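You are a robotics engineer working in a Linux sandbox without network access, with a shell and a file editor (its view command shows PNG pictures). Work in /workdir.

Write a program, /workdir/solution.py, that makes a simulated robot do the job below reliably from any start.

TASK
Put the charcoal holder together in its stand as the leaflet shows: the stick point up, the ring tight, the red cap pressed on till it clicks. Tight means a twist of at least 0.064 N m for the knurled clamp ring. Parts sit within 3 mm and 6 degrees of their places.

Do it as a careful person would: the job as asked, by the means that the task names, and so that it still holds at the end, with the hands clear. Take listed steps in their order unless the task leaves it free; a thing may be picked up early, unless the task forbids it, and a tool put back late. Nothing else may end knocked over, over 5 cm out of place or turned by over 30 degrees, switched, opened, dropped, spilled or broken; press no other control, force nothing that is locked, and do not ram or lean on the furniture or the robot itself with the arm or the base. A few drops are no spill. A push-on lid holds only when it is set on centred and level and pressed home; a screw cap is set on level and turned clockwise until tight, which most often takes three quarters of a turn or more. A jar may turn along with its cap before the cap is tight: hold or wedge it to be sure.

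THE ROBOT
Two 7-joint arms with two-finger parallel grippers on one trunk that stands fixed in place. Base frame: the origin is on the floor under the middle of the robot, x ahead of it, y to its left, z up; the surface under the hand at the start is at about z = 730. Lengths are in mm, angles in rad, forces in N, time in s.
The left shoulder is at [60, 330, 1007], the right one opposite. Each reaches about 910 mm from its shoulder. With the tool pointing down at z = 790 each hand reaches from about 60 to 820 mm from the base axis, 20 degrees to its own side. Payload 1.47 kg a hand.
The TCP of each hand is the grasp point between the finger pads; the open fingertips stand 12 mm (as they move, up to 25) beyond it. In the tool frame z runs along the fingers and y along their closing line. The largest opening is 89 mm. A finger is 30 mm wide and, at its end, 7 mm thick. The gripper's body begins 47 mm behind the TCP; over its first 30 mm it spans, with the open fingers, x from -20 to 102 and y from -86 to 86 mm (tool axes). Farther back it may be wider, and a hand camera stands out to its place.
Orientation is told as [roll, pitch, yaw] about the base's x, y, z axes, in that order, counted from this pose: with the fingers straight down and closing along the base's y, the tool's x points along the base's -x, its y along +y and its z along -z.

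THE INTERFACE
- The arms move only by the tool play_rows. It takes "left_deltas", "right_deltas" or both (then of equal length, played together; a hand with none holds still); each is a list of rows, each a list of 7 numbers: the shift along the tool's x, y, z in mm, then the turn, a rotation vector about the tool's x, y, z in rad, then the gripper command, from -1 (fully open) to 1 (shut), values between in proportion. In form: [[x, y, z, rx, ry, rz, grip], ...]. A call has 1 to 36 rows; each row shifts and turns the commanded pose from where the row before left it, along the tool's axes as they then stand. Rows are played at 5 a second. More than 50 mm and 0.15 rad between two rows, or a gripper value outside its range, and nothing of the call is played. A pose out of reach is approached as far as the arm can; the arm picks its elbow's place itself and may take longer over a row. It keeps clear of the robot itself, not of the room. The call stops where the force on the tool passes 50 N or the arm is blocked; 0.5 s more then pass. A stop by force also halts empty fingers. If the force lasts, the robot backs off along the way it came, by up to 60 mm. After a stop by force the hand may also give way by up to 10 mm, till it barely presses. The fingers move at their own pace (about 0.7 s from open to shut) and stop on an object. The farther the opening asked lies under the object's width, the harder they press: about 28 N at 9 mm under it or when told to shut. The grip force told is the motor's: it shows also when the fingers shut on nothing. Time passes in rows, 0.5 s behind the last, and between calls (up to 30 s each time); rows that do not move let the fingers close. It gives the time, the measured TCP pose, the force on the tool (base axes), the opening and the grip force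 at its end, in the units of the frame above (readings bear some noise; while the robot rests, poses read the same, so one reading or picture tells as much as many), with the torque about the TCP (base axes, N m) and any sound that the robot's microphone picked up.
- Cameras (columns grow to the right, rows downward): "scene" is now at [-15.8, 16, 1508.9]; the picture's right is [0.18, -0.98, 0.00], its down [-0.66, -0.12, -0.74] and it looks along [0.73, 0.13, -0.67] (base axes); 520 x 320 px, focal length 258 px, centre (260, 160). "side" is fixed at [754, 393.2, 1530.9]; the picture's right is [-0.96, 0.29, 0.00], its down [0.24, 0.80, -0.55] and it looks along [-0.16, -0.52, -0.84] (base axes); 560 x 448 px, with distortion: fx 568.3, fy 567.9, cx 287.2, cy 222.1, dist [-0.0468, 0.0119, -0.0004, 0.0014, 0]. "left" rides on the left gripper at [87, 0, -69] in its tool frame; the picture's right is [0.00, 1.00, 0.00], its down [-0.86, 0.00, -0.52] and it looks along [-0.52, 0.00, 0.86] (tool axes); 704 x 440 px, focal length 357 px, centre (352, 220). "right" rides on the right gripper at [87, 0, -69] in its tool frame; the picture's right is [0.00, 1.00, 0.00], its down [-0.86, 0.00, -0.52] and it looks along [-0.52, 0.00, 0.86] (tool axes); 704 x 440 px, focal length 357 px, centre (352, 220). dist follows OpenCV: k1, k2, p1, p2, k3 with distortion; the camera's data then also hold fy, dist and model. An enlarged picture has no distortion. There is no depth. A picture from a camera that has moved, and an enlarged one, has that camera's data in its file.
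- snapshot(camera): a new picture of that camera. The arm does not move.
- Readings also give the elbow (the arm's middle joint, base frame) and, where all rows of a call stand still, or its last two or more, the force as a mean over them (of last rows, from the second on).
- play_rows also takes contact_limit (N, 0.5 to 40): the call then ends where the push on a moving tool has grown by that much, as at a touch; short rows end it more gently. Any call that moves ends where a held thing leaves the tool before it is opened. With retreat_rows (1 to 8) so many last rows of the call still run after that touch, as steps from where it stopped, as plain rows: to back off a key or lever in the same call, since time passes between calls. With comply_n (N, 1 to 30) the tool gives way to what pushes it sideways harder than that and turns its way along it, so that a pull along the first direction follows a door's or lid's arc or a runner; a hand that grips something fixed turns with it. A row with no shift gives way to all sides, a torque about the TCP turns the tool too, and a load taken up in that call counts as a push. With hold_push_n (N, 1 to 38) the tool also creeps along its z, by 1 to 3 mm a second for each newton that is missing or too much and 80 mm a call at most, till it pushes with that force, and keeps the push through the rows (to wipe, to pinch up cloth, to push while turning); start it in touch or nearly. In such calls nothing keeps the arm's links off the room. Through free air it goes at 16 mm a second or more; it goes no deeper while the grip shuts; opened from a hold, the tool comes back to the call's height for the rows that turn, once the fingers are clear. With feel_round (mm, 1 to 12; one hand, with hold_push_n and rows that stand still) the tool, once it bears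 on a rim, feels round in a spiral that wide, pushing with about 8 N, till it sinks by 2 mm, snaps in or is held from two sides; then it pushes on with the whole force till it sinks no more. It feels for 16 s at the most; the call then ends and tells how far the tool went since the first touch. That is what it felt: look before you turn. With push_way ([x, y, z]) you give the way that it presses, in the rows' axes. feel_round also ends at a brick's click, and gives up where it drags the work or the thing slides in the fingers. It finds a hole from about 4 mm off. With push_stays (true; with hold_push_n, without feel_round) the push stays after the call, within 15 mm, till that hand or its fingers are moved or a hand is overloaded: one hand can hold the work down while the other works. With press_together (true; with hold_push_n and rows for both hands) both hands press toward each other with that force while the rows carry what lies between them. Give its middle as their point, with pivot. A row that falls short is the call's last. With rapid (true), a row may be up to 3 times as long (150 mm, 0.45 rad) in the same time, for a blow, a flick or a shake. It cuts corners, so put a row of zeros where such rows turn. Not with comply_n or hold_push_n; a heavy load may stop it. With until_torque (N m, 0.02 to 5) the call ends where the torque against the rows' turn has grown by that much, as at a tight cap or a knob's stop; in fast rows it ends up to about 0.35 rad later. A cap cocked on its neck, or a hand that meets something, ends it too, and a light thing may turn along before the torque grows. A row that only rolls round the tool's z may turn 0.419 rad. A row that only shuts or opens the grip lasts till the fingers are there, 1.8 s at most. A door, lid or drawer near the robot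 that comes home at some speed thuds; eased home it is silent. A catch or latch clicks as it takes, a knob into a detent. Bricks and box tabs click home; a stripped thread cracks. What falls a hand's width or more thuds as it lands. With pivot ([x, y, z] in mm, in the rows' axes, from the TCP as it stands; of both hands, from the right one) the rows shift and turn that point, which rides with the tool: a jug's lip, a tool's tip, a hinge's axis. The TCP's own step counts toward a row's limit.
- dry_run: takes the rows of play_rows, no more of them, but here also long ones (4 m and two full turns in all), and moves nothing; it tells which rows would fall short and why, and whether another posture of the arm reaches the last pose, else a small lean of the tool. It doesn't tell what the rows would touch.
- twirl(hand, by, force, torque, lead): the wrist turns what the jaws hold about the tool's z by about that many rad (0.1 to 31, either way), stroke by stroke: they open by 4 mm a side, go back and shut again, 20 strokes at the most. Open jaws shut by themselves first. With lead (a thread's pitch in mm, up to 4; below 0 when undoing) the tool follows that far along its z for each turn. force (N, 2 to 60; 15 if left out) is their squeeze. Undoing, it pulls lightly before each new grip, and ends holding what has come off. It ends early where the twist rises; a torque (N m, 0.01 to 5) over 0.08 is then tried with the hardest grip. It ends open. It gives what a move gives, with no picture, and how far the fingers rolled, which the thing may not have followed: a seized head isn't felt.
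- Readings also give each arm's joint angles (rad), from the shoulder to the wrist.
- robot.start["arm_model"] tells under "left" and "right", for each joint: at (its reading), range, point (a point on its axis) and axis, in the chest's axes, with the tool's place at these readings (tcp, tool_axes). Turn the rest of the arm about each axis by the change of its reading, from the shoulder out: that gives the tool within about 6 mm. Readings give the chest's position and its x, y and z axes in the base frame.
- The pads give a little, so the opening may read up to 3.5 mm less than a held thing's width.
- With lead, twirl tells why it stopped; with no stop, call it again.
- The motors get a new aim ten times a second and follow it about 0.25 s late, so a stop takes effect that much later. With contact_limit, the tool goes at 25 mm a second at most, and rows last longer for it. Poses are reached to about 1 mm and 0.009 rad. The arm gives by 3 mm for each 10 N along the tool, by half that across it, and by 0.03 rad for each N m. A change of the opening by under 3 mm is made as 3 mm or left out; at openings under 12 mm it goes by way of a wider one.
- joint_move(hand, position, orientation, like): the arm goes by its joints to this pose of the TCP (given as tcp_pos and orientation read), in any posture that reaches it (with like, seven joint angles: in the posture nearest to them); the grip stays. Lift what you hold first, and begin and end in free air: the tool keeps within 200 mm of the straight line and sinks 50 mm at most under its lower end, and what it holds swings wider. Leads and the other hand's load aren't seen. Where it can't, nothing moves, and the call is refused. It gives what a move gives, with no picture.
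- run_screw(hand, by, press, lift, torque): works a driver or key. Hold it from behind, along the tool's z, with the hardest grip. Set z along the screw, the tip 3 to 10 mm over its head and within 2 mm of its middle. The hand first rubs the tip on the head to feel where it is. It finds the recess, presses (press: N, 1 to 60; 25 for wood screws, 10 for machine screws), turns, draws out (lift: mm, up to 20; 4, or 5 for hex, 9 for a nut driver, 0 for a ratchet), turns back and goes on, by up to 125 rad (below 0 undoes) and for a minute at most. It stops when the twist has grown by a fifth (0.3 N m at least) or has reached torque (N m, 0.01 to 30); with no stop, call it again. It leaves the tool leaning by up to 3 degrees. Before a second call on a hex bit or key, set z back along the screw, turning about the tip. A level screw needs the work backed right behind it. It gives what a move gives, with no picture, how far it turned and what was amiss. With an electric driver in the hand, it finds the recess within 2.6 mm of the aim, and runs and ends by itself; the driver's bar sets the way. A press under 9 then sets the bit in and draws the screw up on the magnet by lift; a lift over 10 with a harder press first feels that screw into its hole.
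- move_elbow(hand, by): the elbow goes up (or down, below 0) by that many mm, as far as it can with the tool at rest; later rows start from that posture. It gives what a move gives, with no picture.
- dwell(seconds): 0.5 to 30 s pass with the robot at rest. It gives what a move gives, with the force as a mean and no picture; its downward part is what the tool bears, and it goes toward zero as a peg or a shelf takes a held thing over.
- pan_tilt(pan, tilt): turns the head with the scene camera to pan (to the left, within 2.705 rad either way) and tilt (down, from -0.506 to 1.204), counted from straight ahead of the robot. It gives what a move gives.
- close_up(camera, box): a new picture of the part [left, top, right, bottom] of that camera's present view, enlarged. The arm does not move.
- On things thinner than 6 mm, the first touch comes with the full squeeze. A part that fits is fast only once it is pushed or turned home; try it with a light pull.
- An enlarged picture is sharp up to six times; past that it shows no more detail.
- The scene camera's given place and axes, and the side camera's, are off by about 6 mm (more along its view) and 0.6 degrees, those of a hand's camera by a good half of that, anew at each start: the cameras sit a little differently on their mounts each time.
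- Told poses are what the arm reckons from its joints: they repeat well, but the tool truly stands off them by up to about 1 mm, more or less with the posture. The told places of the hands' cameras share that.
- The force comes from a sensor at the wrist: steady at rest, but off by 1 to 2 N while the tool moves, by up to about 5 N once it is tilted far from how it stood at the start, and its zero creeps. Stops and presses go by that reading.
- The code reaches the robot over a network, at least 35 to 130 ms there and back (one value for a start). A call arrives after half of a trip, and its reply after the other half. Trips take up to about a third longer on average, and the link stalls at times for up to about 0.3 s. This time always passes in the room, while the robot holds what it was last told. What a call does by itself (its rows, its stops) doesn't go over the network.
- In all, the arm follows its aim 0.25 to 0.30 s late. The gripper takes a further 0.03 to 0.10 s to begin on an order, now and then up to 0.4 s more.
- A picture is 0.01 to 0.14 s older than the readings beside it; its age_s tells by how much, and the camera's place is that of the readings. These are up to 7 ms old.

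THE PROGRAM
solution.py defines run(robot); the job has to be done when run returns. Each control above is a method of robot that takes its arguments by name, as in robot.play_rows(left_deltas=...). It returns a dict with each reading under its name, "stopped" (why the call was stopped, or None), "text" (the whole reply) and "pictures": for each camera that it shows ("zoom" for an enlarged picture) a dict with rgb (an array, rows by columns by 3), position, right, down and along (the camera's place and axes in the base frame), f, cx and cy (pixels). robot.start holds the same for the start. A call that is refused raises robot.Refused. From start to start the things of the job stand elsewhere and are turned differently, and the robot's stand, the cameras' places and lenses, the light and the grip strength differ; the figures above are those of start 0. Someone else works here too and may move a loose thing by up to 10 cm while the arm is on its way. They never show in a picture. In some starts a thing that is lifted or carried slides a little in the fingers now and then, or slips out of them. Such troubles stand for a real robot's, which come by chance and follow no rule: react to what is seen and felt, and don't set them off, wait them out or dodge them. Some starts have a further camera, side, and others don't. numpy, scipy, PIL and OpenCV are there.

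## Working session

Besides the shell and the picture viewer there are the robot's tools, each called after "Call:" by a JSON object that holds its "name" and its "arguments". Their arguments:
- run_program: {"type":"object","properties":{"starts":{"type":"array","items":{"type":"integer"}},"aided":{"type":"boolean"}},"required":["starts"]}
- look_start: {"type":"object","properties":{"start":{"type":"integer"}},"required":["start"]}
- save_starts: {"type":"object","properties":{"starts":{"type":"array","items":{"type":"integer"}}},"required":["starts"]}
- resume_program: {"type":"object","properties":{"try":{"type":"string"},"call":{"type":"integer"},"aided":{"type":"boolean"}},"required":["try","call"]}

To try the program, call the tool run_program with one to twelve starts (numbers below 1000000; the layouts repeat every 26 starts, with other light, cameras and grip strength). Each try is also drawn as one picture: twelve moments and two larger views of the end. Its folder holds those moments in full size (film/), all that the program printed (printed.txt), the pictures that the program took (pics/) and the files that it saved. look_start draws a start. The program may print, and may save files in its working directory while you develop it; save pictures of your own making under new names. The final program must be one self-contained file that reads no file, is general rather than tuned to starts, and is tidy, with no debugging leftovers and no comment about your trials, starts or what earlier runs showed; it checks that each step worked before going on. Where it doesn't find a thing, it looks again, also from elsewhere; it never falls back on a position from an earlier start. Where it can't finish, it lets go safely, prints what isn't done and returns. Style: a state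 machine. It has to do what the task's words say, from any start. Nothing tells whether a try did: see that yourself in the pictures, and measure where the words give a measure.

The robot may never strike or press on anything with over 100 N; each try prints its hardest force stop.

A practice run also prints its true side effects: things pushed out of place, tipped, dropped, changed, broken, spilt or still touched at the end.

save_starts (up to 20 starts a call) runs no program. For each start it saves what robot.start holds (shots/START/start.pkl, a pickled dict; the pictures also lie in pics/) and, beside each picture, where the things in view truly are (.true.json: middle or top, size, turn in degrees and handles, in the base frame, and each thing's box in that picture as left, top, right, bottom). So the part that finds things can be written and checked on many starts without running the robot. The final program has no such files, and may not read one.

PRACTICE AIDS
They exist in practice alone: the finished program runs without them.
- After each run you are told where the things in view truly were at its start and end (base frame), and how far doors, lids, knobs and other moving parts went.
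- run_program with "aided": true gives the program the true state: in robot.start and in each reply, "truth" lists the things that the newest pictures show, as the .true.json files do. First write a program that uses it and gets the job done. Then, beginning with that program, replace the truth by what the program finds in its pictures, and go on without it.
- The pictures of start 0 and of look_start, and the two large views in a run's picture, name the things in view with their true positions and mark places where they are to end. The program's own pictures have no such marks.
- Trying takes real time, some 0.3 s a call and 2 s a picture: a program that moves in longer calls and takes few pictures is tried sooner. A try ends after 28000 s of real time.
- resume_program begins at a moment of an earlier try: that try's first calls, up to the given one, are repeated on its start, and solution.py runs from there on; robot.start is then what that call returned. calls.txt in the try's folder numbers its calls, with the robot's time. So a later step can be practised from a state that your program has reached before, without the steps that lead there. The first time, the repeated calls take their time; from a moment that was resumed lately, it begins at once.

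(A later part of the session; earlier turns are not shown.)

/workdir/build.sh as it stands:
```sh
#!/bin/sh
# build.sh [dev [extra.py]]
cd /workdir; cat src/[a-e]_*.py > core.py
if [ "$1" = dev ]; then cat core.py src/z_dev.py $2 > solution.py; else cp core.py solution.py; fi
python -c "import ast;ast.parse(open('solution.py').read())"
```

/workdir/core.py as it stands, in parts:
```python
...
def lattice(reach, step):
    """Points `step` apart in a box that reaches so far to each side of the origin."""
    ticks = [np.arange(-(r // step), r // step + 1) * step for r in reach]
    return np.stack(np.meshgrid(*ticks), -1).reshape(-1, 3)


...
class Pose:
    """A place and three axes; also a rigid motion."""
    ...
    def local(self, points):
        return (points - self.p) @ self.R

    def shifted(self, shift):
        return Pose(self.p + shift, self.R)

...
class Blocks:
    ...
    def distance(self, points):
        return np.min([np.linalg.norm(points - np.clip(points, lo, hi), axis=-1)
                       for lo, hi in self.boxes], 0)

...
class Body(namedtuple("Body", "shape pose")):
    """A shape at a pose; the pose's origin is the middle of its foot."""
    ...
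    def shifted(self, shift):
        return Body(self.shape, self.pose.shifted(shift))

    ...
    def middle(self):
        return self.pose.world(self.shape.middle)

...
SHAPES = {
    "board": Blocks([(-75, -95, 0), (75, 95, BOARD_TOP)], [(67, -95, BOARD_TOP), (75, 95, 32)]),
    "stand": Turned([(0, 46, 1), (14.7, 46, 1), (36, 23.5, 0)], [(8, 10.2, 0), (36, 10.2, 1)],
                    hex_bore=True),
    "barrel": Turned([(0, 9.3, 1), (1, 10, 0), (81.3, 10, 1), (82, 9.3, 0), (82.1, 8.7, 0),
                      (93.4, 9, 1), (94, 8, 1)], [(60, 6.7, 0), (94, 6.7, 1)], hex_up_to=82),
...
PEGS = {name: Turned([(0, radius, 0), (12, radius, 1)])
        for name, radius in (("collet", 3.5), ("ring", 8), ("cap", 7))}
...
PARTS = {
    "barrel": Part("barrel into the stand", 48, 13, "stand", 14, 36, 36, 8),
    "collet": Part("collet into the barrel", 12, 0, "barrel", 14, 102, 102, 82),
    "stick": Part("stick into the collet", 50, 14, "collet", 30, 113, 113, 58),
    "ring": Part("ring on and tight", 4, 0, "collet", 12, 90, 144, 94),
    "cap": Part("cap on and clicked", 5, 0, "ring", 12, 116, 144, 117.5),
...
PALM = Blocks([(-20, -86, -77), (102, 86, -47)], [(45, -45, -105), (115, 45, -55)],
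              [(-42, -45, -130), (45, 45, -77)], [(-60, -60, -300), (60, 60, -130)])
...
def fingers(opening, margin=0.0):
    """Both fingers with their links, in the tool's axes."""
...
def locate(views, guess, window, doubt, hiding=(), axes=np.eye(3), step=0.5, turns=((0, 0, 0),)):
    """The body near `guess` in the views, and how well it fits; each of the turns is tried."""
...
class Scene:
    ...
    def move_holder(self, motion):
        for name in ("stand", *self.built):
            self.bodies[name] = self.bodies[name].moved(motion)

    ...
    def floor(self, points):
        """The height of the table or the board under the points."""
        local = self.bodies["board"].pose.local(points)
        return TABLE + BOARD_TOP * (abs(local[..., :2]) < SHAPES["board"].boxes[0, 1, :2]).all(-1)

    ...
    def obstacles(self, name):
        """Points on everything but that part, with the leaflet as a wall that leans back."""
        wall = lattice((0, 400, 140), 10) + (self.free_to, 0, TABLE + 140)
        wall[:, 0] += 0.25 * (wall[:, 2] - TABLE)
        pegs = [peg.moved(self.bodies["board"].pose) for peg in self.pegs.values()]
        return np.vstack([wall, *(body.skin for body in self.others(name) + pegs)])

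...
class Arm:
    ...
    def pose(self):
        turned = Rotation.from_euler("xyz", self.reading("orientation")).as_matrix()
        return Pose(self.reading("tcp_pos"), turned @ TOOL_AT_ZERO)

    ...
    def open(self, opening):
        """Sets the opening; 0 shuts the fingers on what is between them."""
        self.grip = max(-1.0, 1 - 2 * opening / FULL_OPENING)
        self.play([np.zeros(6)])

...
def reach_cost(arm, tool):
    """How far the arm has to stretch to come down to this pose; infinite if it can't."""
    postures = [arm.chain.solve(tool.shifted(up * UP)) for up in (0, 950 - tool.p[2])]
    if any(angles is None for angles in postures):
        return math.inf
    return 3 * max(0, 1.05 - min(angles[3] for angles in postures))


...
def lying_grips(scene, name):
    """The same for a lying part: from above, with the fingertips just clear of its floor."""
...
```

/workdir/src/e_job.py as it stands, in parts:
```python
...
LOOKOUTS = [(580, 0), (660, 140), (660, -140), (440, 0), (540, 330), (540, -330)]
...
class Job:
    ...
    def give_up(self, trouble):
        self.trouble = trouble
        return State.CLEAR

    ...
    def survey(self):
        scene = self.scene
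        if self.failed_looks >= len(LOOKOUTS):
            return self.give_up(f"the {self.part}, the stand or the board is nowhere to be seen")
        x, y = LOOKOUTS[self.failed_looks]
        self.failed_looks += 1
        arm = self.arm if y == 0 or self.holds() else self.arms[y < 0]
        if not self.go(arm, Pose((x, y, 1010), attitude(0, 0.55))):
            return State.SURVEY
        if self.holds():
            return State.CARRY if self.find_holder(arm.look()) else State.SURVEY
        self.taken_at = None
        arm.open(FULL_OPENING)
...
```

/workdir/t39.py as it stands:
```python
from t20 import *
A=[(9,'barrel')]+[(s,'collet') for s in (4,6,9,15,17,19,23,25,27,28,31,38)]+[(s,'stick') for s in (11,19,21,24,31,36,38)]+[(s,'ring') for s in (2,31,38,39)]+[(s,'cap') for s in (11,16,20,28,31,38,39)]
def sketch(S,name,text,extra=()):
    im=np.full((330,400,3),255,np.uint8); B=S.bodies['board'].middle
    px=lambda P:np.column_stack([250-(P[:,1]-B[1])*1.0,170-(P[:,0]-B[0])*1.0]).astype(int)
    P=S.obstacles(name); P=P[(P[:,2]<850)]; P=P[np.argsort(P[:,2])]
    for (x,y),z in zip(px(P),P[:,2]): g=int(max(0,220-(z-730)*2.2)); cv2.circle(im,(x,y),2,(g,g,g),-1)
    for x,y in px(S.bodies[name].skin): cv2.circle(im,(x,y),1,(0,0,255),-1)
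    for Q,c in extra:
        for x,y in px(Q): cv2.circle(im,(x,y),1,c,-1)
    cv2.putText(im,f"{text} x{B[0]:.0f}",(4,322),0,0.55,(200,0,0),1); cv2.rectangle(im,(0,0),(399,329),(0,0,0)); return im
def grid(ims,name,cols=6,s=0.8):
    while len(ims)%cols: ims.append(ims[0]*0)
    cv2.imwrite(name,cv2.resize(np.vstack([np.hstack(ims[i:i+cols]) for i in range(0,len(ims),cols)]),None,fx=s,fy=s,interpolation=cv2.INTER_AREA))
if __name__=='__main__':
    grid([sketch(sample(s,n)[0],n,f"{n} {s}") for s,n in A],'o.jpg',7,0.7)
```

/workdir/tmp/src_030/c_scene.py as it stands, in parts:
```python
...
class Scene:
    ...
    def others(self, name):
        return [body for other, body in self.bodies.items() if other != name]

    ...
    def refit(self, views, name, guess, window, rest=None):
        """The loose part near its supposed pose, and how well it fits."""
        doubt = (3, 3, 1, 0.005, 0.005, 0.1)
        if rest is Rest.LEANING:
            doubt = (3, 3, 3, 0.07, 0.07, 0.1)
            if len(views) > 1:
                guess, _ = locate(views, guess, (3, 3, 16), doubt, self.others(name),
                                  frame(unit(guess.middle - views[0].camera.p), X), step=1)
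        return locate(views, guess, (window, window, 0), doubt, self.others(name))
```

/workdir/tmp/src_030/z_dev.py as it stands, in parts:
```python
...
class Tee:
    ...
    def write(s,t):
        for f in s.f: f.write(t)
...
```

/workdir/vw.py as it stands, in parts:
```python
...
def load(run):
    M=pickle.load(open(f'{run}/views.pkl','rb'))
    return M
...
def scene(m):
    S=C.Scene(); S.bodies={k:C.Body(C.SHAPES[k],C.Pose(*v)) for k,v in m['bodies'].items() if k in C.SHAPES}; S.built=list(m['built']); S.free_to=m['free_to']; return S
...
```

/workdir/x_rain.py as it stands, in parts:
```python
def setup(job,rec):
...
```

Call:
{"name": "run_program", "arguments": {"starts": [104,105,106,107,108,109,110,111,112,113,114,115], "aided": true}}

```text
start 104: the program ran to its end; ended at 209 s after 133 calls; force stops 0; side effects: none; picture: runs/031_start104/film.png
truly, at the start (base frame, mm): iron holder stand middle [701.0, 61.0, 748.0], turned -104.0 degrees; walnut holder barrel middle [730.0, -190.0, 782.0], turned -90.0 degrees; brass collet middle [665.0, -95.0, 763.0], turned -90.0 degrees; thick charcoal stick middle [730.0, -125.0, 777.0], turned -90.0 degrees; knurled clamp ring middle [665.0, -165.0, 764.0], turned -90.0 degrees; red point cap middle [730.0, -65.0, 767.0], turned -90.0 degrees
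truly, at the end (base frame, mm): iron holder stand middle [701.0, 61.0, 748.0], turned -104.0 degrees; walnut holder barrel middle [730.0, -190.0, 782.0], turned -88.0 degrees; brass collet middle [662.0, -98.0, 764.0], turned -103.0 degrees; thick charcoal stick middle [732.0, -127.0, 777.0], turned -100.0 degrees; knurled clamp ring middle [665.0, -165.0, 764.0], turned -96.0 degrees; red point cap middle [730.0, -65.0, 767.0], turned -92.0 degrees; holder parts board middle [705.0, -130.0, 746.0], turned -90.0 degrees
barrel: it has left the fingers
RESULT barrel err 0.7 tilt 0 0 at [ 25.9 -60.5  51. ] looks 1 PLAN
collet: it has left the fingers
RESULT collet err 1.6 tilt 19 19 at [-42.9  31.5  34.2] looks 1 PLAN
stick: it has left the fingers
RESULT stick err 1.1 tilt 0 0 at [26.   4.5 46. ] looks 1 PLAN
ring: it has left the fingers
RESULT ring err 0.6 tilt 0 0 at [-40.1 -35.5  33.7] looks 1 PLAN
cap: it has left the fingers
RESULT cap err 1.8 tilt 0 0 at [26.1 64.4 35.8] looks 1 PLAN
Done: the holder is put together, the ring tight, the cap clicked on.
real 200 calls 133 sim 208.9

start 105: the program ran to its end; ended at 215 s after 133 calls; force stops 0; side effects: none; picture: runs/031_start105/film.png
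truly, at the start (base frame, mm): iron holder stand middle [657.0, 104.0, 748.0], turned -88.0 degrees; walnut holder barrel middle [683.0, -132.0, 782.0], turned -88.0 degrees; brass collet middle [614.0, -40.0, 763.0], turned -88.0 degrees; thick charcoal stick middle [680.0, -67.0, 777.0], turned -88.0 degrees; knurled clamp ring middle [617.0, -110.0, 764.0], turned -88.0 degrees; red point cap middle [678.0, -7.0, 767.0], turned -88.0 degrees; holder parts board middle [655.0, -73.0, 746.0], turned -88.0 degrees
truly, at the end (base frame, mm): iron holder stand middle [657.0, 104.0, 748.0], turned -88.0 degrees; walnut holder barrel middle [683.0, -132.0, 782.0], turned -88.0 degrees; brass collet middle [614.0, -40.0, 764.0], turned -77.0 degrees; thick charcoal stick middle [677.0, -69.0, 777.0], turned -117.0 degrees; knurled clamp ring middle [613.0, -138.0, 762.0], turned -19.0 degrees; red point cap middle [677.0, -7.0, 767.0], turned -85.0 degrees
barrel: it has left the fingers
RESULT barrel err 1.1 tilt 0 0 at [ 24.8 -60.6  51. ] looks 1 PLAN
collet: it has left the fingers
RESULT collet err 1.6 tilt 0 0 at [-39.7  34.3  32.7] looks 1 PLAN
stick: it has left the fingers
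RESULT stick err 0.8 tilt 1 1 at [24.5  4.4 46.1] looks 1 PLAN
ring: it has left the fingers
RESULT ring err 0.7 tilt 89 90 at [-45.  -63.2  31.3] looks 1 PLAN
cap: it has left the fingers
RESULT cap err 2.1 tilt 0 0 at [24.7 65.3 36.1] looks 1 PLAN
Done: the holder is put together, the ring tight, the cap clicked on.
real 249 calls 133 sim 214.8

start 106: the program ran to its end; ended at 187 s after 123 calls; force stops 0; side effects: none; picture: runs/031_start106/film.png
truly, at the start (base frame, mm): iron holder stand middle [651.0, 110.0, 748.0], turned -88.0 degrees; walnut holder barrel middle [680.0, -140.0, 782.0], turned -90.0 degrees; brass collet middle [615.0, -45.0, 763.0], turned -90.0 degrees; thick charcoal stick middle [680.0, -75.0, 777.0], turned -90.0 degrees; knurled clamp ring middle [615.0, -115.0, 764.0], turned -90.0 degrees; red point cap middle [680.0, -15.0, 767.0], turned -90.0 degrees; holder parts board middle [655.0, -80.0, 746.0], turned -90.0 degrees
truly, at the end (base frame, mm): iron holder stand middle [651.0, 110.0, 748.0], turned -88.0 degrees; walnut holder barrel middle [680.0, -140.0, 782.0], turned -91.0 degrees; brass collet middle [615.0, -44.0, 764.0], turned -90.0 degrees; thick charcoal stick middle [680.0, -75.0, 777.0], turned -105.0 degrees; knurled clamp ring middle [615.0, -115.0, 764.0], turned -81.0 degrees; red point cap middle [680.0, -16.0, 767.0], turned -98.0 degrees; holder parts board middle [655.0, -80.0, 746.0], turned -90.0 degrees
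barrel: it has left the fingers
RESULT barrel err 1.4 tilt 0 0 at [ 25.2 -60.3  50.8] looks 1 PLAN
collet: it has left the fingers
RESULT collet err 1.0 tilt 0 0 at [-40.3  35.4  32.8] looks 1 PLAN
stick: it has left the fingers
RESULT stick err 1.2 tilt 0 0 at [25.3  4.7 45.9] looks 1 PLAN
ring: it has left the fingers
RESULT ring err 0.9 tilt 0 0 at [-40.2 -35.5  32.9] looks 1 PLAN
cap: it has left the fingers
RESULT cap err 1.1 tilt 0 0 at [24.8 64.2 36.5] looks 1 PLAN
Done: the holder is put together, the ring tight, the cap clicked on.
real 164 calls 123 sim 186.8

start 107: the program ran to its end; ended at 205 s after 131 calls; force stops 0; side effects: none; picture: runs/031_start107/film.png
truly, at the start (base frame, mm): iron holder stand middle [695.0, 114.0, 748.0], turned -62.0 degrees; walnut holder barrel middle [735.0, -141.0, 782.0], turned -88.0 degrees; brass collet middle [667.0, -48.0, 763.0], turned -88.0 degrees; thick charcoal stick middle [733.0, -76.0, 777.0], turned -88.0 degrees; knurled clamp ring middle [670.0, -118.0, 764.0], turned -88.0 degrees; red point cap middle [732.0, -16.0, 767.0], turned -88.0 degrees; holder parts board middle [709.0, -81.0, 746.0], turned -88.0 degrees
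truly, at the end (base frame, mm): iron holder stand middle [695.0, 114.0, 748.0], turned -62.0 degrees; walnut holder barrel middle [735.0, -141.0, 782.0], turned -87.0 degrees; brass collet middle [667.0, -48.0, 764.0], turned -106.0 degrees; thick charcoal stick middle [730.0, -78.0, 777.0], turned -91.0 degrees; knurled clamp ring middle [670.0, -118.0, 764.0], turned -98.0 degrees; red point cap middle [755.0, -14.0, 763.0], turned -85.0 degrees
barrel: it has left the fingers
RESULT barrel err 0.5 tilt 0 0 at [ 25.5 -60.   51.6] looks 1 PLAN
collet: it has left the fingers
RESULT collet err 1.1 tilt 0 0 at [-39.3  35.   33. ] looks 1 PLAN
stick: it has left the fingers
RESULT stick err 0.8 tilt 0 0 at [25.5  4.5 46.4] looks 1 PLAN
ring: it has left the fingers
RESULT ring err 1.2 tilt 0 0 at [-38.3 -35.   33.5] looks 1 PLAN
cap: it has left the fingers
RESULT cap err 0.8 tilt 76 78 at [49.2 66.7 31.8] looks 1 PLAN
Done: the holder is put together, the ring tight, the cap clicked on.
real 215 calls 131 sim 204.7

start 108: the program ran to its end; ended at 192 s after 127 calls; force stops 0; side effects: none; picture: runs/031_start108/film.png
truly, at the start (base frame, mm): iron holder stand middle [649.0, 202.0, 748.0], turned -72.0 degrees; walnut holder barrel middle [680.0, -40.0, 782.0], turned -90.0 degrees; brass collet middle [615.0, 55.0, 763.0], turned -90.0 degrees; thick charcoal stick middle [680.0, 25.0, 777.0], turned -90.0 degrees; knurled clamp ring middle [615.0, -15.0, 764.0], turned -90.0 degrees; red point cap middle [680.0, 85.0, 767.0], turned -90.0 degrees; holder parts board middle [655.0, 20.0, 746.0], turned -90.0 degrees
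truly, at the end (base frame, mm): iron holder stand middle [649.0, 202.0, 748.0], turned -72.0 degrees; walnut holder barrel middle [680.0, -40.0, 782.0], turned -90.0 degrees; brass collet middle [615.0, 55.0, 764.0], turned -101.0 degrees; thick charcoal stick middle [680.0, 26.0, 777.0], turned -100.0 degrees; knurled clamp ring middle [615.0, -13.0, 764.0], turned -91.0 degrees; red point cap middle [646.0, 74.0, 759.0], turned -71.0 degrees
barrel: it has left the fingers
RESULT barrel err 0.7 tilt 0 0 at [ 25.4 -60.1  51.5] looks 1 PLAN
collet: it has left the fingers
RESULT collet err 1.3 tilt 0 0 at [-39.9  35.1  33.1] looks 1 PLAN
stick: it has left the fingers
RESULT stick err 0.6 tilt 0 0 at [25.5  5.2 46.7] looks 1 PLAN
ring: it has left the fingers
RESULT ring err 0.5 tilt 0 0 at [-39.6 -33.6  34. ] looks 1 PLAN
cap: it has left the fingers
RESULT cap err 1.5 tilt 90 90 at [-8.6 54.3 27.9] looks 1 PLAN
Done: the holder is put together, the ring tight, the cap clicked on.
real 175 calls 127 sim 191.9

start 109: the program ran to its end; ended at 198 s after 137 calls; force stops 0; side effects: none; picture: runs/031_start109/film.png
truly, at the start (base frame, mm): iron holder stand middle [633.0, 162.0, 748.0], turned -81.0 degrees; walnut holder barrel middle [680.0, -90.0, 782.0], turned -90.0 degrees; brass collet middle [615.0, 5.0, 763.0], turned -90.0 degrees; thick charcoal stick middle [680.0, -25.0, 777.0], turned -90.0 degrees; knurled clamp ring middle [615.0, -65.0, 764.0], turned -90.0 degrees; red point cap middle [680.0, 35.0, 767.0], turned -90.0 degrees; holder parts board middle [655.0, -30.0, 746.0], turned -90.0 degrees
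truly, at the end (base frame, mm): iron holder stand middle [633.0, 162.0, 748.0], turned -81.0 degrees; walnut holder barrel middle [680.0, -89.0, 782.0], turned -90.0 degrees; brass collet middle [610.0, 0.0, 765.0], turned -104.0 degrees; thick charcoal stick middle [704.0, 5.0, 752.0], turned 161.0 degrees; knurled clamp ring middle [615.0, -64.0, 764.0], turned -87.0 degrees; red point cap middle [680.0, 35.0, 767.0], turned -86.0 degrees; leaflet middle [889.0, 195.0, 863.0], turned -91.0 degrees
barrel: it has left the fingers
RESULT barrel err 1.7 tilt 0 0 at [ 24.6 -59.7  51.2] looks 1 PLAN
collet: it has left the fingers
RESULT collet err 142.4 tilt 86 30 at [ 38.2 -80.1   6.7] looks 1 NOPLAN
stick: it has left the fingers
RESULT stick err 2.8 tilt 90 90 at [49.3 34.9 22.2] looks 1 PLAN
ring: it has left the fingers
RESULT ring err 2.3 tilt 0 0 at [-40.4 -34.6  32.9] looks 1 PLAN
cap: it has left the fingers
RESULT cap err 1.8 tilt 0 0 at [24.9 64.5 36.2] looks 1 PLAN
Done: the holder is put together, the ring tight, the cap clicked on.
real 207 calls 137 sim 197.6

start 110: the program ran to its end; ended at 221 s after 133 calls; force stops 0; side effects: none; picture: runs/031_start110/film.png
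truly, at the start (base frame, mm): iron holder stand middle [585.0, 58.0, 748.0], turned -81.0 degrees; walnut holder barrel middle [630.0, -190.0, 782.0], turned -90.0 degrees; brass collet middle [565.0, -95.0, 763.0], turned -90.0 degrees; thick charcoal stick middle [630.0, -125.0, 777.0], turned -90.0 degrees; knurled clamp ring middle [565.0, -165.0, 764.0], turned -90.0 degrees; red point cap middle [630.0, -65.0, 767.0], turned -90.0 degrees; holder parts board middle [605.0, -130.0, 746.0], turned -90.0 degrees
truly, at the end (base frame, mm): iron holder stand middle [585.0, 58.0, 748.0], turned -81.0 degrees; walnut holder barrel middle [630.0, -190.0, 782.0], turned -90.0 degrees; brass collet middle [564.0, -95.0, 764.0], turned -74.0 degrees; thick charcoal stick middle [630.0, -125.0, 777.0], turned -120.0 degrees; knurled clamp ring middle [564.0, -165.0, 764.0], turned -89.0 degrees; red point cap middle [630.0, -65.0, 767.0], turned -90.0 degrees; holder parts board middle [605.0, -130.0, 746.0], turned -90.0 degrees
barrel: it has left the fingers
RESULT barrel err 2.2 tilt 0 0 at [ 24.5 -60.6  51.2] looks 1 PLAN
collet: it has left the fingers
RESULT collet err 2.7 tilt 0 0 at [-41.   35.7  33.6] looks 1 PLAN
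stick: it has left the fingers
RESULT stick err 2.0 tilt 0 0 at [25.   4.4 46. ] looks 1 PLAN
ring: it has left the fingers
RESULT ring err 2.6 tilt 0 0 at [-40.9 -34.3  34.5] looks 1 PLAN
cap: it has left the fingers
RESULT cap err 1.8 tilt 0 0 at [24.7 64.6 36.6] looks 1 PLAN
Done: the holder is put together, the ring tight, the cap clicked on.
real 266 calls 133 sim 220.7

start 111: the program ran to its end; ended at 189 s after 124 calls; force stops 0; side effects: none; picture: runs/031_start111/film.png
truly, at the start (base frame, mm): iron holder stand middle [678.0, 48.0, 748.0], turned -90.0 degrees; walnut holder barrel middle [730.0, -190.0, 782.0], turned -90.0 degrees; brass collet middle [665.0, -95.0, 763.0], turned -90.0 degrees; thick charcoal stick middle [730.0, -125.0, 777.0], turned -90.0 degrees; knurled clamp ring middle [665.0, -165.0, 764.0], turned -90.0 degrees; red point cap middle [730.0, -65.0, 767.0], turned -90.0 degrees; holder parts board middle [705.0, -130.0, 746.0], turned -90.0 degrees
truly, at the end (base frame, mm): iron holder stand middle [678.0, 48.0, 748.0], turned -90.0 degrees; walnut holder barrel middle [730.0, -190.0, 782.0], turned -90.0 degrees; brass collet middle [665.0, -95.0, 764.0], turned -94.0 degrees; thick charcoal stick middle [732.0, -127.0, 777.0], turned -101.0 degrees; knurled clamp ring middle [666.0, -165.0, 764.0], turned -104.0 degrees; red point cap middle [730.0, -65.0, 767.0], turned -92.0 degrees; holder parts board middle [705.0, -130.0, 746.0], turned -90.0 degrees
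barrel: it has left the fingers
RESULT barrel err 1.5 tilt 0 0 at [ 25.6 -60.1  52. ] looks 1 PLAN
collet: it has left the fingers
RESULT collet err 1.7 tilt 0 0 at [-40.   35.4  34.7] looks 1 PLAN
stick: it has left the fingers
RESULT stick err 1.5 tilt 0 0 at [25.5  5.5 47.2] looks 1 PLAN
ring: it has left the fingers
RESULT ring err 1.6 tilt 0 0 at [-39.3 -33.8  35.8] looks 1 PLAN
cap: it has left the fingers
RESULT cap err 1.3 tilt 0 0 at [25.3 64.2 36.5] looks 1 PLAN
Done: the holder is put together, the ring tight, the cap clicked on.
real 169 calls 124 sim 188.7

start 112: the program ran to its end; ended at 224 s after 139 calls; force stops 0; side effects: none; picture: runs/031_start112/film.png
truly, at the start (base frame, mm): iron holder stand middle [690.0, 21.0, 748.0], turned -88.0 degrees; walnut holder barrel middle [730.0, -240.0, 782.0], turned -90.0 degrees; brass collet middle [665.0, -145.0, 763.0], turned -90.0 degrees; thick charcoal stick middle [730.0, -175.0, 777.0], turned -90.0 degrees; knurled clamp ring middle [665.0, -215.0, 764.0], turned -90.0 degrees; red point cap middle [730.0, -115.0, 767.0], turned -90.0 degrees
truly, at the end (base frame, mm): iron holder stand middle [690.0, 21.0, 748.0], turned -88.0 degrees; walnut holder barrel middle [730.0, -239.0, 782.0], turned -90.0 degrees; brass collet middle [665.0, -144.0, 764.0], turned -109.0 degrees; thick charcoal stick middle [696.0, -141.0, 752.0], turned 29.0 degrees; knurled clamp ring middle [665.0, -215.0, 764.0], turned -89.0 degrees; red point cap middle [730.0, -114.0, 767.0], turned -98.0 degrees; holder parts board middle [705.0, -180.0, 746.0], turned -90.0 degrees
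barrel: it has left the fingers
RESULT barrel err 1.4 tilt 0 0 at [ 25.1 -60.4  51.4] looks 1 PLAN
collet: it has left the fingers
RESULT collet err 1.3 tilt 0 0 at [-39.4  34.8  32.5] looks 1 PLAN
stick: it has left the fingers
RESULT stick err 1.4 tilt 90 90 at [-9.2 39.1 22.3] looks 1 PLAN
ring: it has left the fingers
RESULT ring err 1.9 tilt 0 0 at [-40.  -35.4  34.7] looks 1 PLAN
cap: it has left the fingers
RESULT cap err 1.4 tilt 0 0 at [25.5 65.2 36. ] looks 1 PLAN
Done: the holder is put together, the ring tight, the cap clicked on.
real 266 calls 139 sim 224.3

start 113: the program ran to its end; ended at 211 s after 143 calls; force stops 0; side effects: none; picture: runs/031_start113/film.png
truly, at the start (base frame, mm): iron holder stand middle [705.0, 222.0, 748.0], turned -111.0 degrees; walnut holder barrel middle [730.0, -40.0, 782.0], turned -90.0 degrees; brass collet middle [665.0, 55.0, 763.0], turned -90.0 degrees; thick charcoal stick middle [730.0, 25.0, 777.0], turned -90.0 degrees; knurled clamp ring middle [665.0, -15.0, 764.0], turned -90.0 degrees; red point cap middle [730.0, 85.0, 767.0], turned -90.0 degrees
truly, at the end (base frame, mm): iron holder stand middle [705.0, 222.0, 748.0], turned -111.0 degrees; walnut holder barrel middle [730.0, -40.0, 782.0], turned -90.0 degrees; brass collet middle [666.0, 55.0, 764.0], turned -96.0 degrees; thick charcoal stick middle [725.0, -12.0, 752.0], turned 42.0 degrees; knurled clamp ring middle [665.0, -15.0, 764.0], turned -94.0 degrees; red point cap middle [731.0, 85.0, 767.0], turned -84.0 degrees
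barrel: it has left the fingers
RESULT barrel err 2.9 tilt 0 0 at [ 25.  -59.9  50.8] looks 1 PLAN
collet: it has left the fingers
RESULT collet err 2.0 tilt 0 0 at [-39.4  35.2  32.3] looks 1 PLAN
stick: it has left the fingers
stick: not in sight
RESULT stick err 3.1 tilt 88 90 at [ 19.5 -31.8  20.4] looks 2 NOPLAN
ring: it has left the fingers
RESULT ring err 3.0 tilt 0 0 at [-39.9 -35.   33.3] looks 1 PLAN
cap: it has left the fingers
RESULT cap err 2.5 tilt 0 0 at [26.1 64.7 35.1] looks 1 PLAN
Done: the holder is put together, the ring tight, the cap clicked on.
real 228 calls 143 sim 210.9

start 114: the program ran to its end; ended at 219 s after 147 calls; force stops 0; side effects: none; picture: runs/031_start114/film.png
truly, at the start (base frame, mm): iron holder stand middle [700.0, 179.0, 748.0], turned -94.0 degrees; walnut holder barrel middle [730.0, -90.0, 782.0], turned -90.0 degrees; brass collet middle [665.0, 5.0, 763.0], turned -90.0 degrees; thick charcoal stick middle [730.0, -25.0, 777.0], turned -90.0 degrees; knurled clamp ring middle [665.0, -65.0, 764.0], turned -90.0 degrees; red point cap middle [730.0, 35.0, 767.0], turned -90.0 degrees; holder parts board middle [705.0, -30.0, 746.0], turned -90.0 degrees
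truly, at the end (base frame, mm): iron holder stand middle [700.0, 179.0, 748.0], turned -94.0 degrees; walnut holder barrel middle [730.0, -90.0, 782.0], turned -90.0 degrees; brass collet middle [665.0, 6.0, 764.0], turned -105.0 degrees; thick charcoal stick middle [727.0, -23.0, 777.0], turned -90.0 degrees; knurled clamp ring middle [665.0, -64.0, 764.0], turned -91.0 degrees; red point cap middle [729.0, 35.0, 767.0], turned -93.0 degrees
barrel: it has left the fingers
RESULT barrel err 0.9 tilt 0 0 at [ 25.  -60.1  51.5] looks 1 PLAN
collet: it has left the fingers
collet: not in sight
RESULT collet err 2.0 tilt 17 18 at [-39.4  31.2  35.4] looks 2 PLAN
stick: it has left the fingers
RESULT stick err 0.4 tilt 6 6 at [21.4  7.3 46.9] looks 1 PLAN
ring: it has left the fingers
RESULT ring err 0.6 tilt 0 0 at [-39.7 -33.8  32.7] looks 1 PLAN
cap: it has left the fingers
RESULT cap err 1.6 tilt 0 0 at [24.8 64.8 35.7] looks 1 PLAN
Done: the holder is put together, the ring tight, the cap clicked on.
real 232 calls 147 sim 218.7

start 115: the program ran to its end; ended at 227 s after 137 calls; force stops 0; side effects: none; picture: runs/031_start115/film.png
truly, at the start (base frame, mm): iron holder stand middle [695.0, 77.0, 748.0], turned -102.0 degrees; walnut holder barrel middle [730.0, -190.0, 782.0], turned -90.0 degrees; brass collet middle [665.0, -95.0, 763.0], turned -90.0 degrees; thick charcoal stick middle [730.0, -125.0, 777.0], turned -90.0 degrees; knurled clamp ring middle [665.0, -165.0, 764.0], turned -90.0 degrees; red point cap middle [730.0, -65.0, 767.0], turned -90.0 degrees; holder parts board middle [705.0, -130.0, 746.0], turned -90.0 degrees
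truly, at the end (base frame, mm): iron holder stand middle [695.0, 77.0, 748.0], turned -102.0 degrees; walnut holder barrel middle [730.0, -190.0, 782.0], turned -90.0 degrees; brass collet middle [688.0, -99.0, 756.0], turned -91.0 degrees; thick charcoal stick middle [733.0, -127.0, 777.0], turned -90.0 degrees; knurled clamp ring middle [665.0, -164.0, 764.0], turned -101.0 degrees; red point cap middle [730.0, -65.0, 767.0], turned -91.0 degrees; holder parts board middle [705.0, -130.0, 746.0], turned -90.0 degrees
barrel: it has left the fingers
RESULT barrel err 1.9 tilt 0 0 at [ 25.4 -61.1  51.1] looks 1 PLAN
collet: it has left the fingers
RESULT collet err 1.6 tilt 86 85 at [-16.6  30.4  24.7] looks 1 PLAN
stick: it has left the fingers
RESULT stick err 3.0 tilt 0 0 at [26.2  3.9 45.4] looks 1 PLAN
ring: it has left the fingers
RESULT ring err 1.2 tilt 0 0 at [-40.1 -35.   33.4] looks 1 PLAN
cap: it has left the fingers
RESULT cap err 2.5 tilt 0 0 at [25.9 64.8 35. ] looks 1 PLAN
Done: the holder is put together, the ring tight, the cap clicked on.
real 268 calls 137 sim 227.4
```

```bash
cd /workdir && ./build.sh && cat > t42.py <<'E'
from t39 import *
import itertools
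from collections import Counter
UP=C.UP
def rain(run,name,layout):
    m=[m for m in pickle.load(open(f'runs/{run}/rain.pkl','rb')) if m['name']==name][0]
    S=scene(m); S.pegs={k:C.Body(C.PEGS[k],C.Pose(*v)) for k,v in m['pegs'].items()}
    return S,t11.setup(layout)[1]
def why(S,name,tool,op):
    out=set()
    groups={'leaf':S.obstacles(name)[:len(C.lattice((0,400,140),10))],'board':S.bodies['board'].skin,'stand':S.bodies['stand'].skin}
    for n in C.PARTS:
        if n!=name: groups['holder' if n in S.built else n]=np.vstack([groups.get('holder',np.zeros((0,3))) if n in S.built else np.zeros((0,3)),S.bodies[n].skin])
    fl=S.floor(S.bodies[name].middle)
    for g,P in groups.items():
        P=P[P[:,2]>fl+2]
        if not len(P): continue
        for up in (0,15,40):
            L=tool.shifted(up*UP).local(P)
            if C.fingers(op).distance(L).min()<1: out.add('F'+g)
            if C.PALM.distance(L).min()<1: out.add('P'+g)
    return out
def explain(S,name,arms):
    cnt=Counter()
    for tool,c in C.lying_grips(S,name):
        w=why(S,name,tool,2*C.SHAPES[name].radius+4)
        if not w and min(C.reach_cost(a,tool) for a in arms)==math.inf: w.add('reach')
        cnt['+'.join(sorted(w)) or 'OK']+=1
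    return cnt.most_common()
if __name__=='__main__':
    S,arms=rain('031_start113','stick',9); print(S.free_to,S.bodies['stick'].pose.axis,S.bodies['stick'].bottom); print(explain(S,'stick',arms))
    grid([sketch(S,'stick','')],'o.jpg',1,1.5)
E
python t42.py
```

```text
844.0 [ 0.67 -0.74  0.03] 745.5188078615619
[('Pleaf', 4), ('reach', 4), ('Fboard+Pleaf', 1), ('Fboard', 1)]
```

View /workdir/o.jpg

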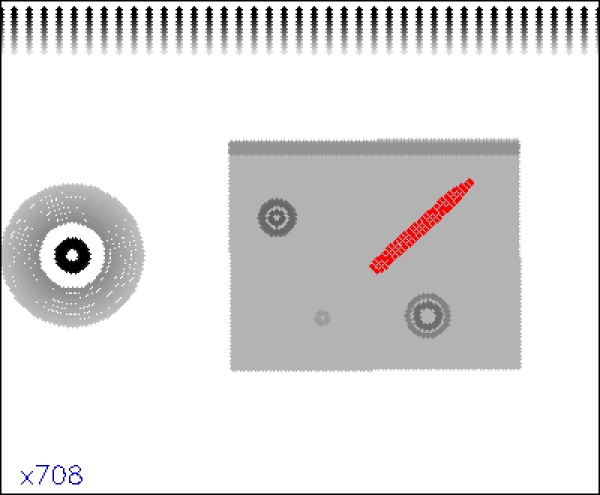

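```bash
cd /workdir && cp src/d_arms.py tmp/d_arms_nudge.py && cp tmp/src_030/d_arms.py src/d_arms.py && cp tmp/src_030/a_geometry.py src/a_geometry.py && cat > sub.py <<'E'
def sub(f,a,b):
    s=open('src/'+f).read(); assert s.count(a)==1,(f,a,s.count(a)); open('src/'+f,'w').write(s.replace(a,b))
E
python - <<'E'
from sub import sub
sub('c_scene.py','''        return locate(views, guess, (window, window, 0), doubt, self.others(name))
''','''        body, quality = locate(views, guess, (window, window, 0), doubt, self.others(name))
        sunk = self.floor(body.middle) - body.bottom
        return body.shifted(sunk * UP) if 0 < sunk < 6 and not body.upright else body, quality
''')
sub('e_job.py','''        if self.failed_looks >= len(LOOKOUTS):
            return self.give_up(f"the {self.part}, the stand or the board is nowhere to be seen")
''','''        if self.failed_looks >= len(LOOKOUTS):
            return self.give_up(f"the {self.part} was looked for from all sides; {self.trouble}")
''')
E
grep -n "trouble" src/e_job.py
```

```text
39:        self.plan = self.hold = self.taken_at = self.goal = self.trouble = None
55:            print(f"Not done: {'; '.join(missing)} ({self.trouble}).")
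66:    def give_up(self, trouble):
67:        self.trouble = trouble
70:    def again(self, trouble, state=State.SURVEY):
71:        print(f"{self.part}: {trouble}")
250:            return self.give_up(f"the {self.part} was looked for from all sides; {self.trouble}")
```

```bash
cd /workdir && python - <<'E'
from sub import sub
sub('e_job.py','''f"the {self.part} was looked for from all sides; {self.trouble}")''','''f"the {self.part} or its place cannot be found or reached")''')
E
cat > x_moved.py <<'E'

def setup(job,rec):
    import random
    rnd=random.Random(int(abs(rec.start['right_tcp_pos'][1]*1000+rec.start['left_tcp_pos'][0]*10))+SEED)
    todo={(n,rnd.choice(['approach','carry','carry','check']+{'ring':['tighten']*2,'cap':['press']*2}.get(n,[]))) for n in PARTS}
    def wrap(state):
        f=getattr(job,state)
        def g():
            name,S=job.part,job.scene
            if (name,state) in todo:
                todo.discard((name,state))
                while True:
                    a=rnd.uniform(0,7); d=rnd.uniform(25,100)*np.array([math.cos(a),math.sin(a),0])
                    if state=='approach' or abs(S.bodies['board'].pose.local(S.bodies['stand'].middle+d))[:2].__gt__((122,142)).any() and S.bodies['stand'].middle[0]+d[0]<730: break
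                if state=='approach':
                    for n in S.bodies.keys()-{'stand',*S.built}: S.bodies[n]=S.bodies[n].shifted(d*(1,1,0)-max(0,d[0]-10)*X)
                else:
                    S.move_holder(Pose(d))
                    if state=='check': S.bodies[name]=S.bodies[name].shifted(d)
                print('INJECTED move',name,state,d)
            return f()
        setattr(job,state,g)
    for s in ('approach','carry','check','tighten','press'): wrap(s)
SEED=0
E
./build.sh dev x_moved.py
```

```text
(no output)
```

Call:
{"name": "run_program", "arguments": {"starts": [130,131,134,136,138,139], "aided": true}}

```text
start 130: the program ran to its end; ended at 478 s after 321 calls; force stops 0; side effects: none; picture: runs/032_start130/film.png
truly, at the start (base frame, mm): iron holder stand middle [701.0, 61.0, 748.0], turned -104.0 degrees; walnut holder barrel middle [730.0, -190.0, 782.0], turned -90.0 degrees; brass collet middle [665.0, -95.0, 763.0], turned -90.0 degrees; thick charcoal stick middle [730.0, -125.0, 777.0], turned -90.0 degrees; knurled clamp ring middle [665.0, -165.0, 764.0], turned -90.0 degrees; red point cap middle [730.0, -65.0, 767.0], turned -90.0 degrees; holder parts board middle [705.0, -130.0, 746.0], turned -90.0 degrees
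truly, at the end (base frame, mm): iron holder stand middle [702.0, 61.0, 748.0], turned -105.0 degrees; walnut holder barrel middle [702.0, 61.0, 785.0], turned -46.0 degrees; brass collet middle [702.0, 61.0, 827.0], turned -74.0 degrees; thick charcoal stick middle [702.0, 61.0, 831.0], turned -78.0 degrees; knurled clamp ring middle [702.0, 61.0, 838.0], turned -74.0 degrees; red point cap middle [702.0, 61.0, 866.0], turned -91.0 degrees; holder parts board middle [705.0, -130.0, 746.0], turned -90.0 degrees
INJECTED move barrel check [-36.5  -3.6   0. ]
barrel: not seen in the holder
barrel: not in sight
INJECTED move collet approach [-22.6  64.8   0. ]
collet: it is not where it was
INJECTED move stick carry [-7.6 34.5  0. ]
stick: the holder is not where it was
INJECTED move ring carry [ 1.9 36.4  0. ]
ring: the holder is not where it was
INJECTED move cap press [19.6 45.1  0. ]
cap: it is not where it was
Done: the holder is put together, the ring tight, the cap clicked on.
real 497 calls 321 sim 478.0

start 131: the program ran to its end; ended at 494 s after 320 calls; force stops 0; side effects: none; picture: runs/032_start131/film.png
truly, at the start (base frame, mm): iron holder stand middle [657.0, 104.0, 748.0], turned -88.0 degrees; walnut holder barrel middle [683.0, -132.0, 782.0], turned -88.0 degrees; brass collet middle [614.0, -40.0, 763.0], turned -88.0 degrees; thick charcoal stick middle [680.0, -67.0, 777.0], turned -88.0 degrees; knurled clamp ring middle [617.0, -110.0, 764.0], turned -88.0 degrees; red point cap middle [678.0, -7.0, 767.0], turned -88.0 degrees; holder parts board middle [655.0, -73.0, 746.0], turned -88.0 degrees
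truly, at the end (base frame, mm): iron holder stand middle [657.0, 104.0, 748.0], turned -88.0 degrees; walnut holder barrel middle [657.0, 104.0, 785.0], turned -28.0 degrees; brass collet middle [657.0, 104.0, 827.0], turned -73.0 degrees; thick charcoal stick middle [657.0, 104.0, 831.0], turned -82.0 degrees; knurled clamp ring middle [657.0, 104.0, 838.0], turned -75.0 degrees; red point cap middle [657.0, 104.0, 866.0], turned -74.0 degrees
INJECTED move barrel carry [-3.3 54.2  0. ]
barrel: the holder is not where it was
INJECTED move collet check [-33.5 -20.1   0. ]
collet: not seen in the holder
collet: not in sight
INJECTED move stick carry [-20.   20.1   0. ]
stick: the holder is not where it was
INJECTED move ring carry [-58.9  69.7   0. ]
ring: the holder is not where it was
INJECTED move cap press [-84.5  16.8   0. ]
cap: it is not where it was
Done: the holder is put together, the ring tight, the cap clicked on.
real 524 calls 320 sim 493.5

start 134: the program ran to its end; ended at 462 s after 316 calls; force stops 0; side effects: none; picture: runs/032_start134/film.png
truly, at the start (base frame, mm): iron holder stand middle [649.0, 202.0, 748.0], turned -72.0 degrees; walnut holder barrel middle [680.0, -40.0, 782.0], turned -90.0 degrees; brass collet middle [615.0, 55.0, 763.0], turned -90.0 degrees; thick charcoal stick middle [680.0, 25.0, 777.0], turned -90.0 degrees; knurled clamp ring middle [615.0, -15.0, 764.0], turned -90.0 degrees; red point cap middle [680.0, 85.0, 767.0], turned -90.0 degrees; holder parts board middle [655.0, 20.0, 746.0], turned -90.0 degrees
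truly, at the end (base frame, mm): iron holder stand middle [649.0, 202.0, 748.0], turned -72.0 degrees; walnut holder barrel middle [650.0, 202.0, 785.0], turned -72.0 degrees; brass collet middle [649.0, 202.0, 827.0], turned -83.0 degrees; thick charcoal stick middle [650.0, 202.0, 831.0], turned -75.0 degrees; knurled clamp ring middle [650.0, 202.0, 838.0], turned -59.0 degrees; red point cap middle [650.0, 202.0, 866.0], turned -82.0 degrees
INJECTED move barrel approach [-30.6   1.8   0. ]
barrel: it is not where it was
collet: no hand can get at it as it seems to lie
INJECTED move collet carry [79.6 22.5  0. ]
collet: the holder is not where it was
INJECTED move stick carry [-28.7 -32.5   0. ]
stick: the holder is not where it was
INJECTED move ring approach [-76.3  28.7   0. ]
ring: it is not where it was
INJECTED move cap press [60.5 -1.   0. ]
cap: it is not where it was
Done: the holder is put together, the ring tight, the cap clicked on.
real 487 calls 316 sim 462.3

start 136: the program ran to its end; ended at 581 s after 380 calls; force stops 0; side effects: none; picture: runs/032_start136/film.png
truly, at the start (base frame, mm): iron holder stand middle [585.0, 58.0, 748.0], turned -81.0 degrees; walnut holder barrel middle [630.0, -190.0, 782.0], turned -90.0 degrees; brass collet middle [565.0, -95.0, 763.0], turned -90.0 degrees; thick charcoal stick middle [630.0, -125.0, 777.0], turned -90.0 degrees; knurled clamp ring middle [565.0, -165.0, 764.0], turned -90.0 degrees; red point cap middle [630.0, -65.0, 767.0], turned -90.0 degrees; holder parts board middle [605.0, -130.0, 746.0], turned -90.0 degrees
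truly, at the end (base frame, mm): iron holder stand middle [585.0, 58.0, 748.0], turned -82.0 degrees; walnut holder barrel middle [585.0, 58.0, 785.0], turned -82.0 degrees; brass collet middle [585.0, 58.0, 827.0], turned 165.0 degrees; thick charcoal stick middle [585.0, 58.0, 831.0], turned -68.0 degrees; knurled clamp ring middle [585.0, 58.0, 838.0], turned -74.0 degrees; red point cap middle [585.0, 58.0, 866.0], turned -30.0 degrees; holder parts board middle [605.0, -130.0, 746.0], turned -90.0 degrees
INJECTED move barrel approach [-11.5  44.3   0. ]
barrel: it is not where it was
barrel: not in sight
collet: it is not where it was
INJECTED move collet carry [-78.3 -38.8   0. ]
collet: the holder is not where it was
INJECTED move stick carry [85.4 12.9  0. ]
stick: the holder is not where it was
INJECTED move ring carry [-45.8 -30.9   0. ]
ring: the holder is not where it was
INJECTED move cap carry [-17.6 -41.2   0. ]
cap: the holder is not where it was
cap: it has left the fingers
Done: the holder is put together, the ring tight, the cap clicked on.
real 587 calls 380 sim 581.0

start 138: the program ran to its end; ended at 517 s after 339 calls; force stops 0; side effects: none; picture: runs/032_start138/film.png
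truly, at the start (base frame, mm): iron holder stand middle [690.0, 21.0, 748.0], turned -88.0 degrees; walnut holder barrel middle [730.0, -240.0, 782.0], turned -90.0 degrees; brass collet middle [665.0, -145.0, 763.0], turned -90.0 degrees; thick charcoal stick middle [730.0, -175.0, 777.0], turned -90.0 degrees; knurled clamp ring middle [665.0, -215.0, 764.0], turned -90.0 degrees; red point cap middle [730.0, -115.0, 767.0], turned -90.0 degrees; holder parts board middle [705.0, -180.0, 746.0], turned -90.0 degrees
truly, at the end (base frame, mm): iron holder stand middle [690.0, 21.0, 748.0], turned -88.0 degrees; walnut holder barrel middle [690.0, 21.0, 785.0], turned -88.0 degrees; brass collet middle [690.0, 21.0, 827.0], turned -87.0 degrees; thick charcoal stick middle [690.0, 21.0, 831.0], turned -79.0 degrees; knurled clamp ring middle [690.0, 21.0, 838.0], turned -79.0 degrees; red point cap middle [690.0, 21.0, 866.0], turned -80.0 degrees; holder parts board middle [705.0, -180.0, 746.0], turned -90.0 degrees
INJECTED move barrel approach [-37.3  17.4   0. ]
barrel: it is not where it was
barrel: not in sight
INJECTED move collet check [-93.4 -31.    0. ]
collet: not seen in the holder
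collet: not in sight
INJECTED move stick approach [16.7 80.3  0. ]
stick: it is not where it was
INJECTED move ring tighten [-21.6  73.3   0. ]
ring: it is not where it was
INJECTED move cap press [-2.8 33.7  0. ]
cap: it is not where it was
Done: the holder is put together, the ring tight, the cap clicked on.
real 527 calls 339 sim 517.4

start 139: the program ran to its end; ended at 243 s after 123 calls; force stops 0; side effects: holder barrel is still touched; picture: runs/032_start139/film.png
truly, at the start (base frame, mm): iron holder stand middle [705.0, 223.0, 748.0], turned -111.0 degrees; walnut holder barrel middle [730.0, -40.0, 782.0], turned -90.0 degrees; brass collet middle [665.0, 55.0, 763.0], turned -90.0 degrees; thick charcoal stick middle [730.0, 25.0, 777.0], turned -90.0 degrees; knurled clamp ring middle [665.0, -15.0, 764.0], turned -90.0 degrees; red point cap middle [730.0, 85.0, 767.0], turned -90.0 degrees; holder parts board middle [705.0, 20.0, 746.0], turned -90.0 degrees
truly, at the end (base frame, mm): iron holder stand middle [705.0, 223.0, 748.0], turned -111.0 degrees; walnut holder barrel middle [93.0, -58.0, 150.0], turned -125.0 degrees; brass collet middle [665.0, 55.0, 763.0], turned -90.0 degrees; thick charcoal stick middle [730.0, 25.0, 777.0], turned -90.0 degrees; knurled clamp ring middle [665.0, -15.0, 764.0], turned -90.0 degrees; red point cap middle [730.0, 85.0, 767.0], turned -90.0 degrees
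INJECTED move barrel carry [ 5.5 82.   0. ]
barrel: it has left the fingers
barrel: it has left the fingers
barrel: not in sight
barrel: not seen in the holder
barrel: not in sight
barrel: not in sight
barrel: not in sight
barrel: not in sight
barrel: not in sight
Not done: barrel into the stand; collet into the barrel; stick into the collet; ring on and tight; cap on and clicked (the barrel or its place cannot be found or reached).
real 270 calls 122 sim 242.6
```

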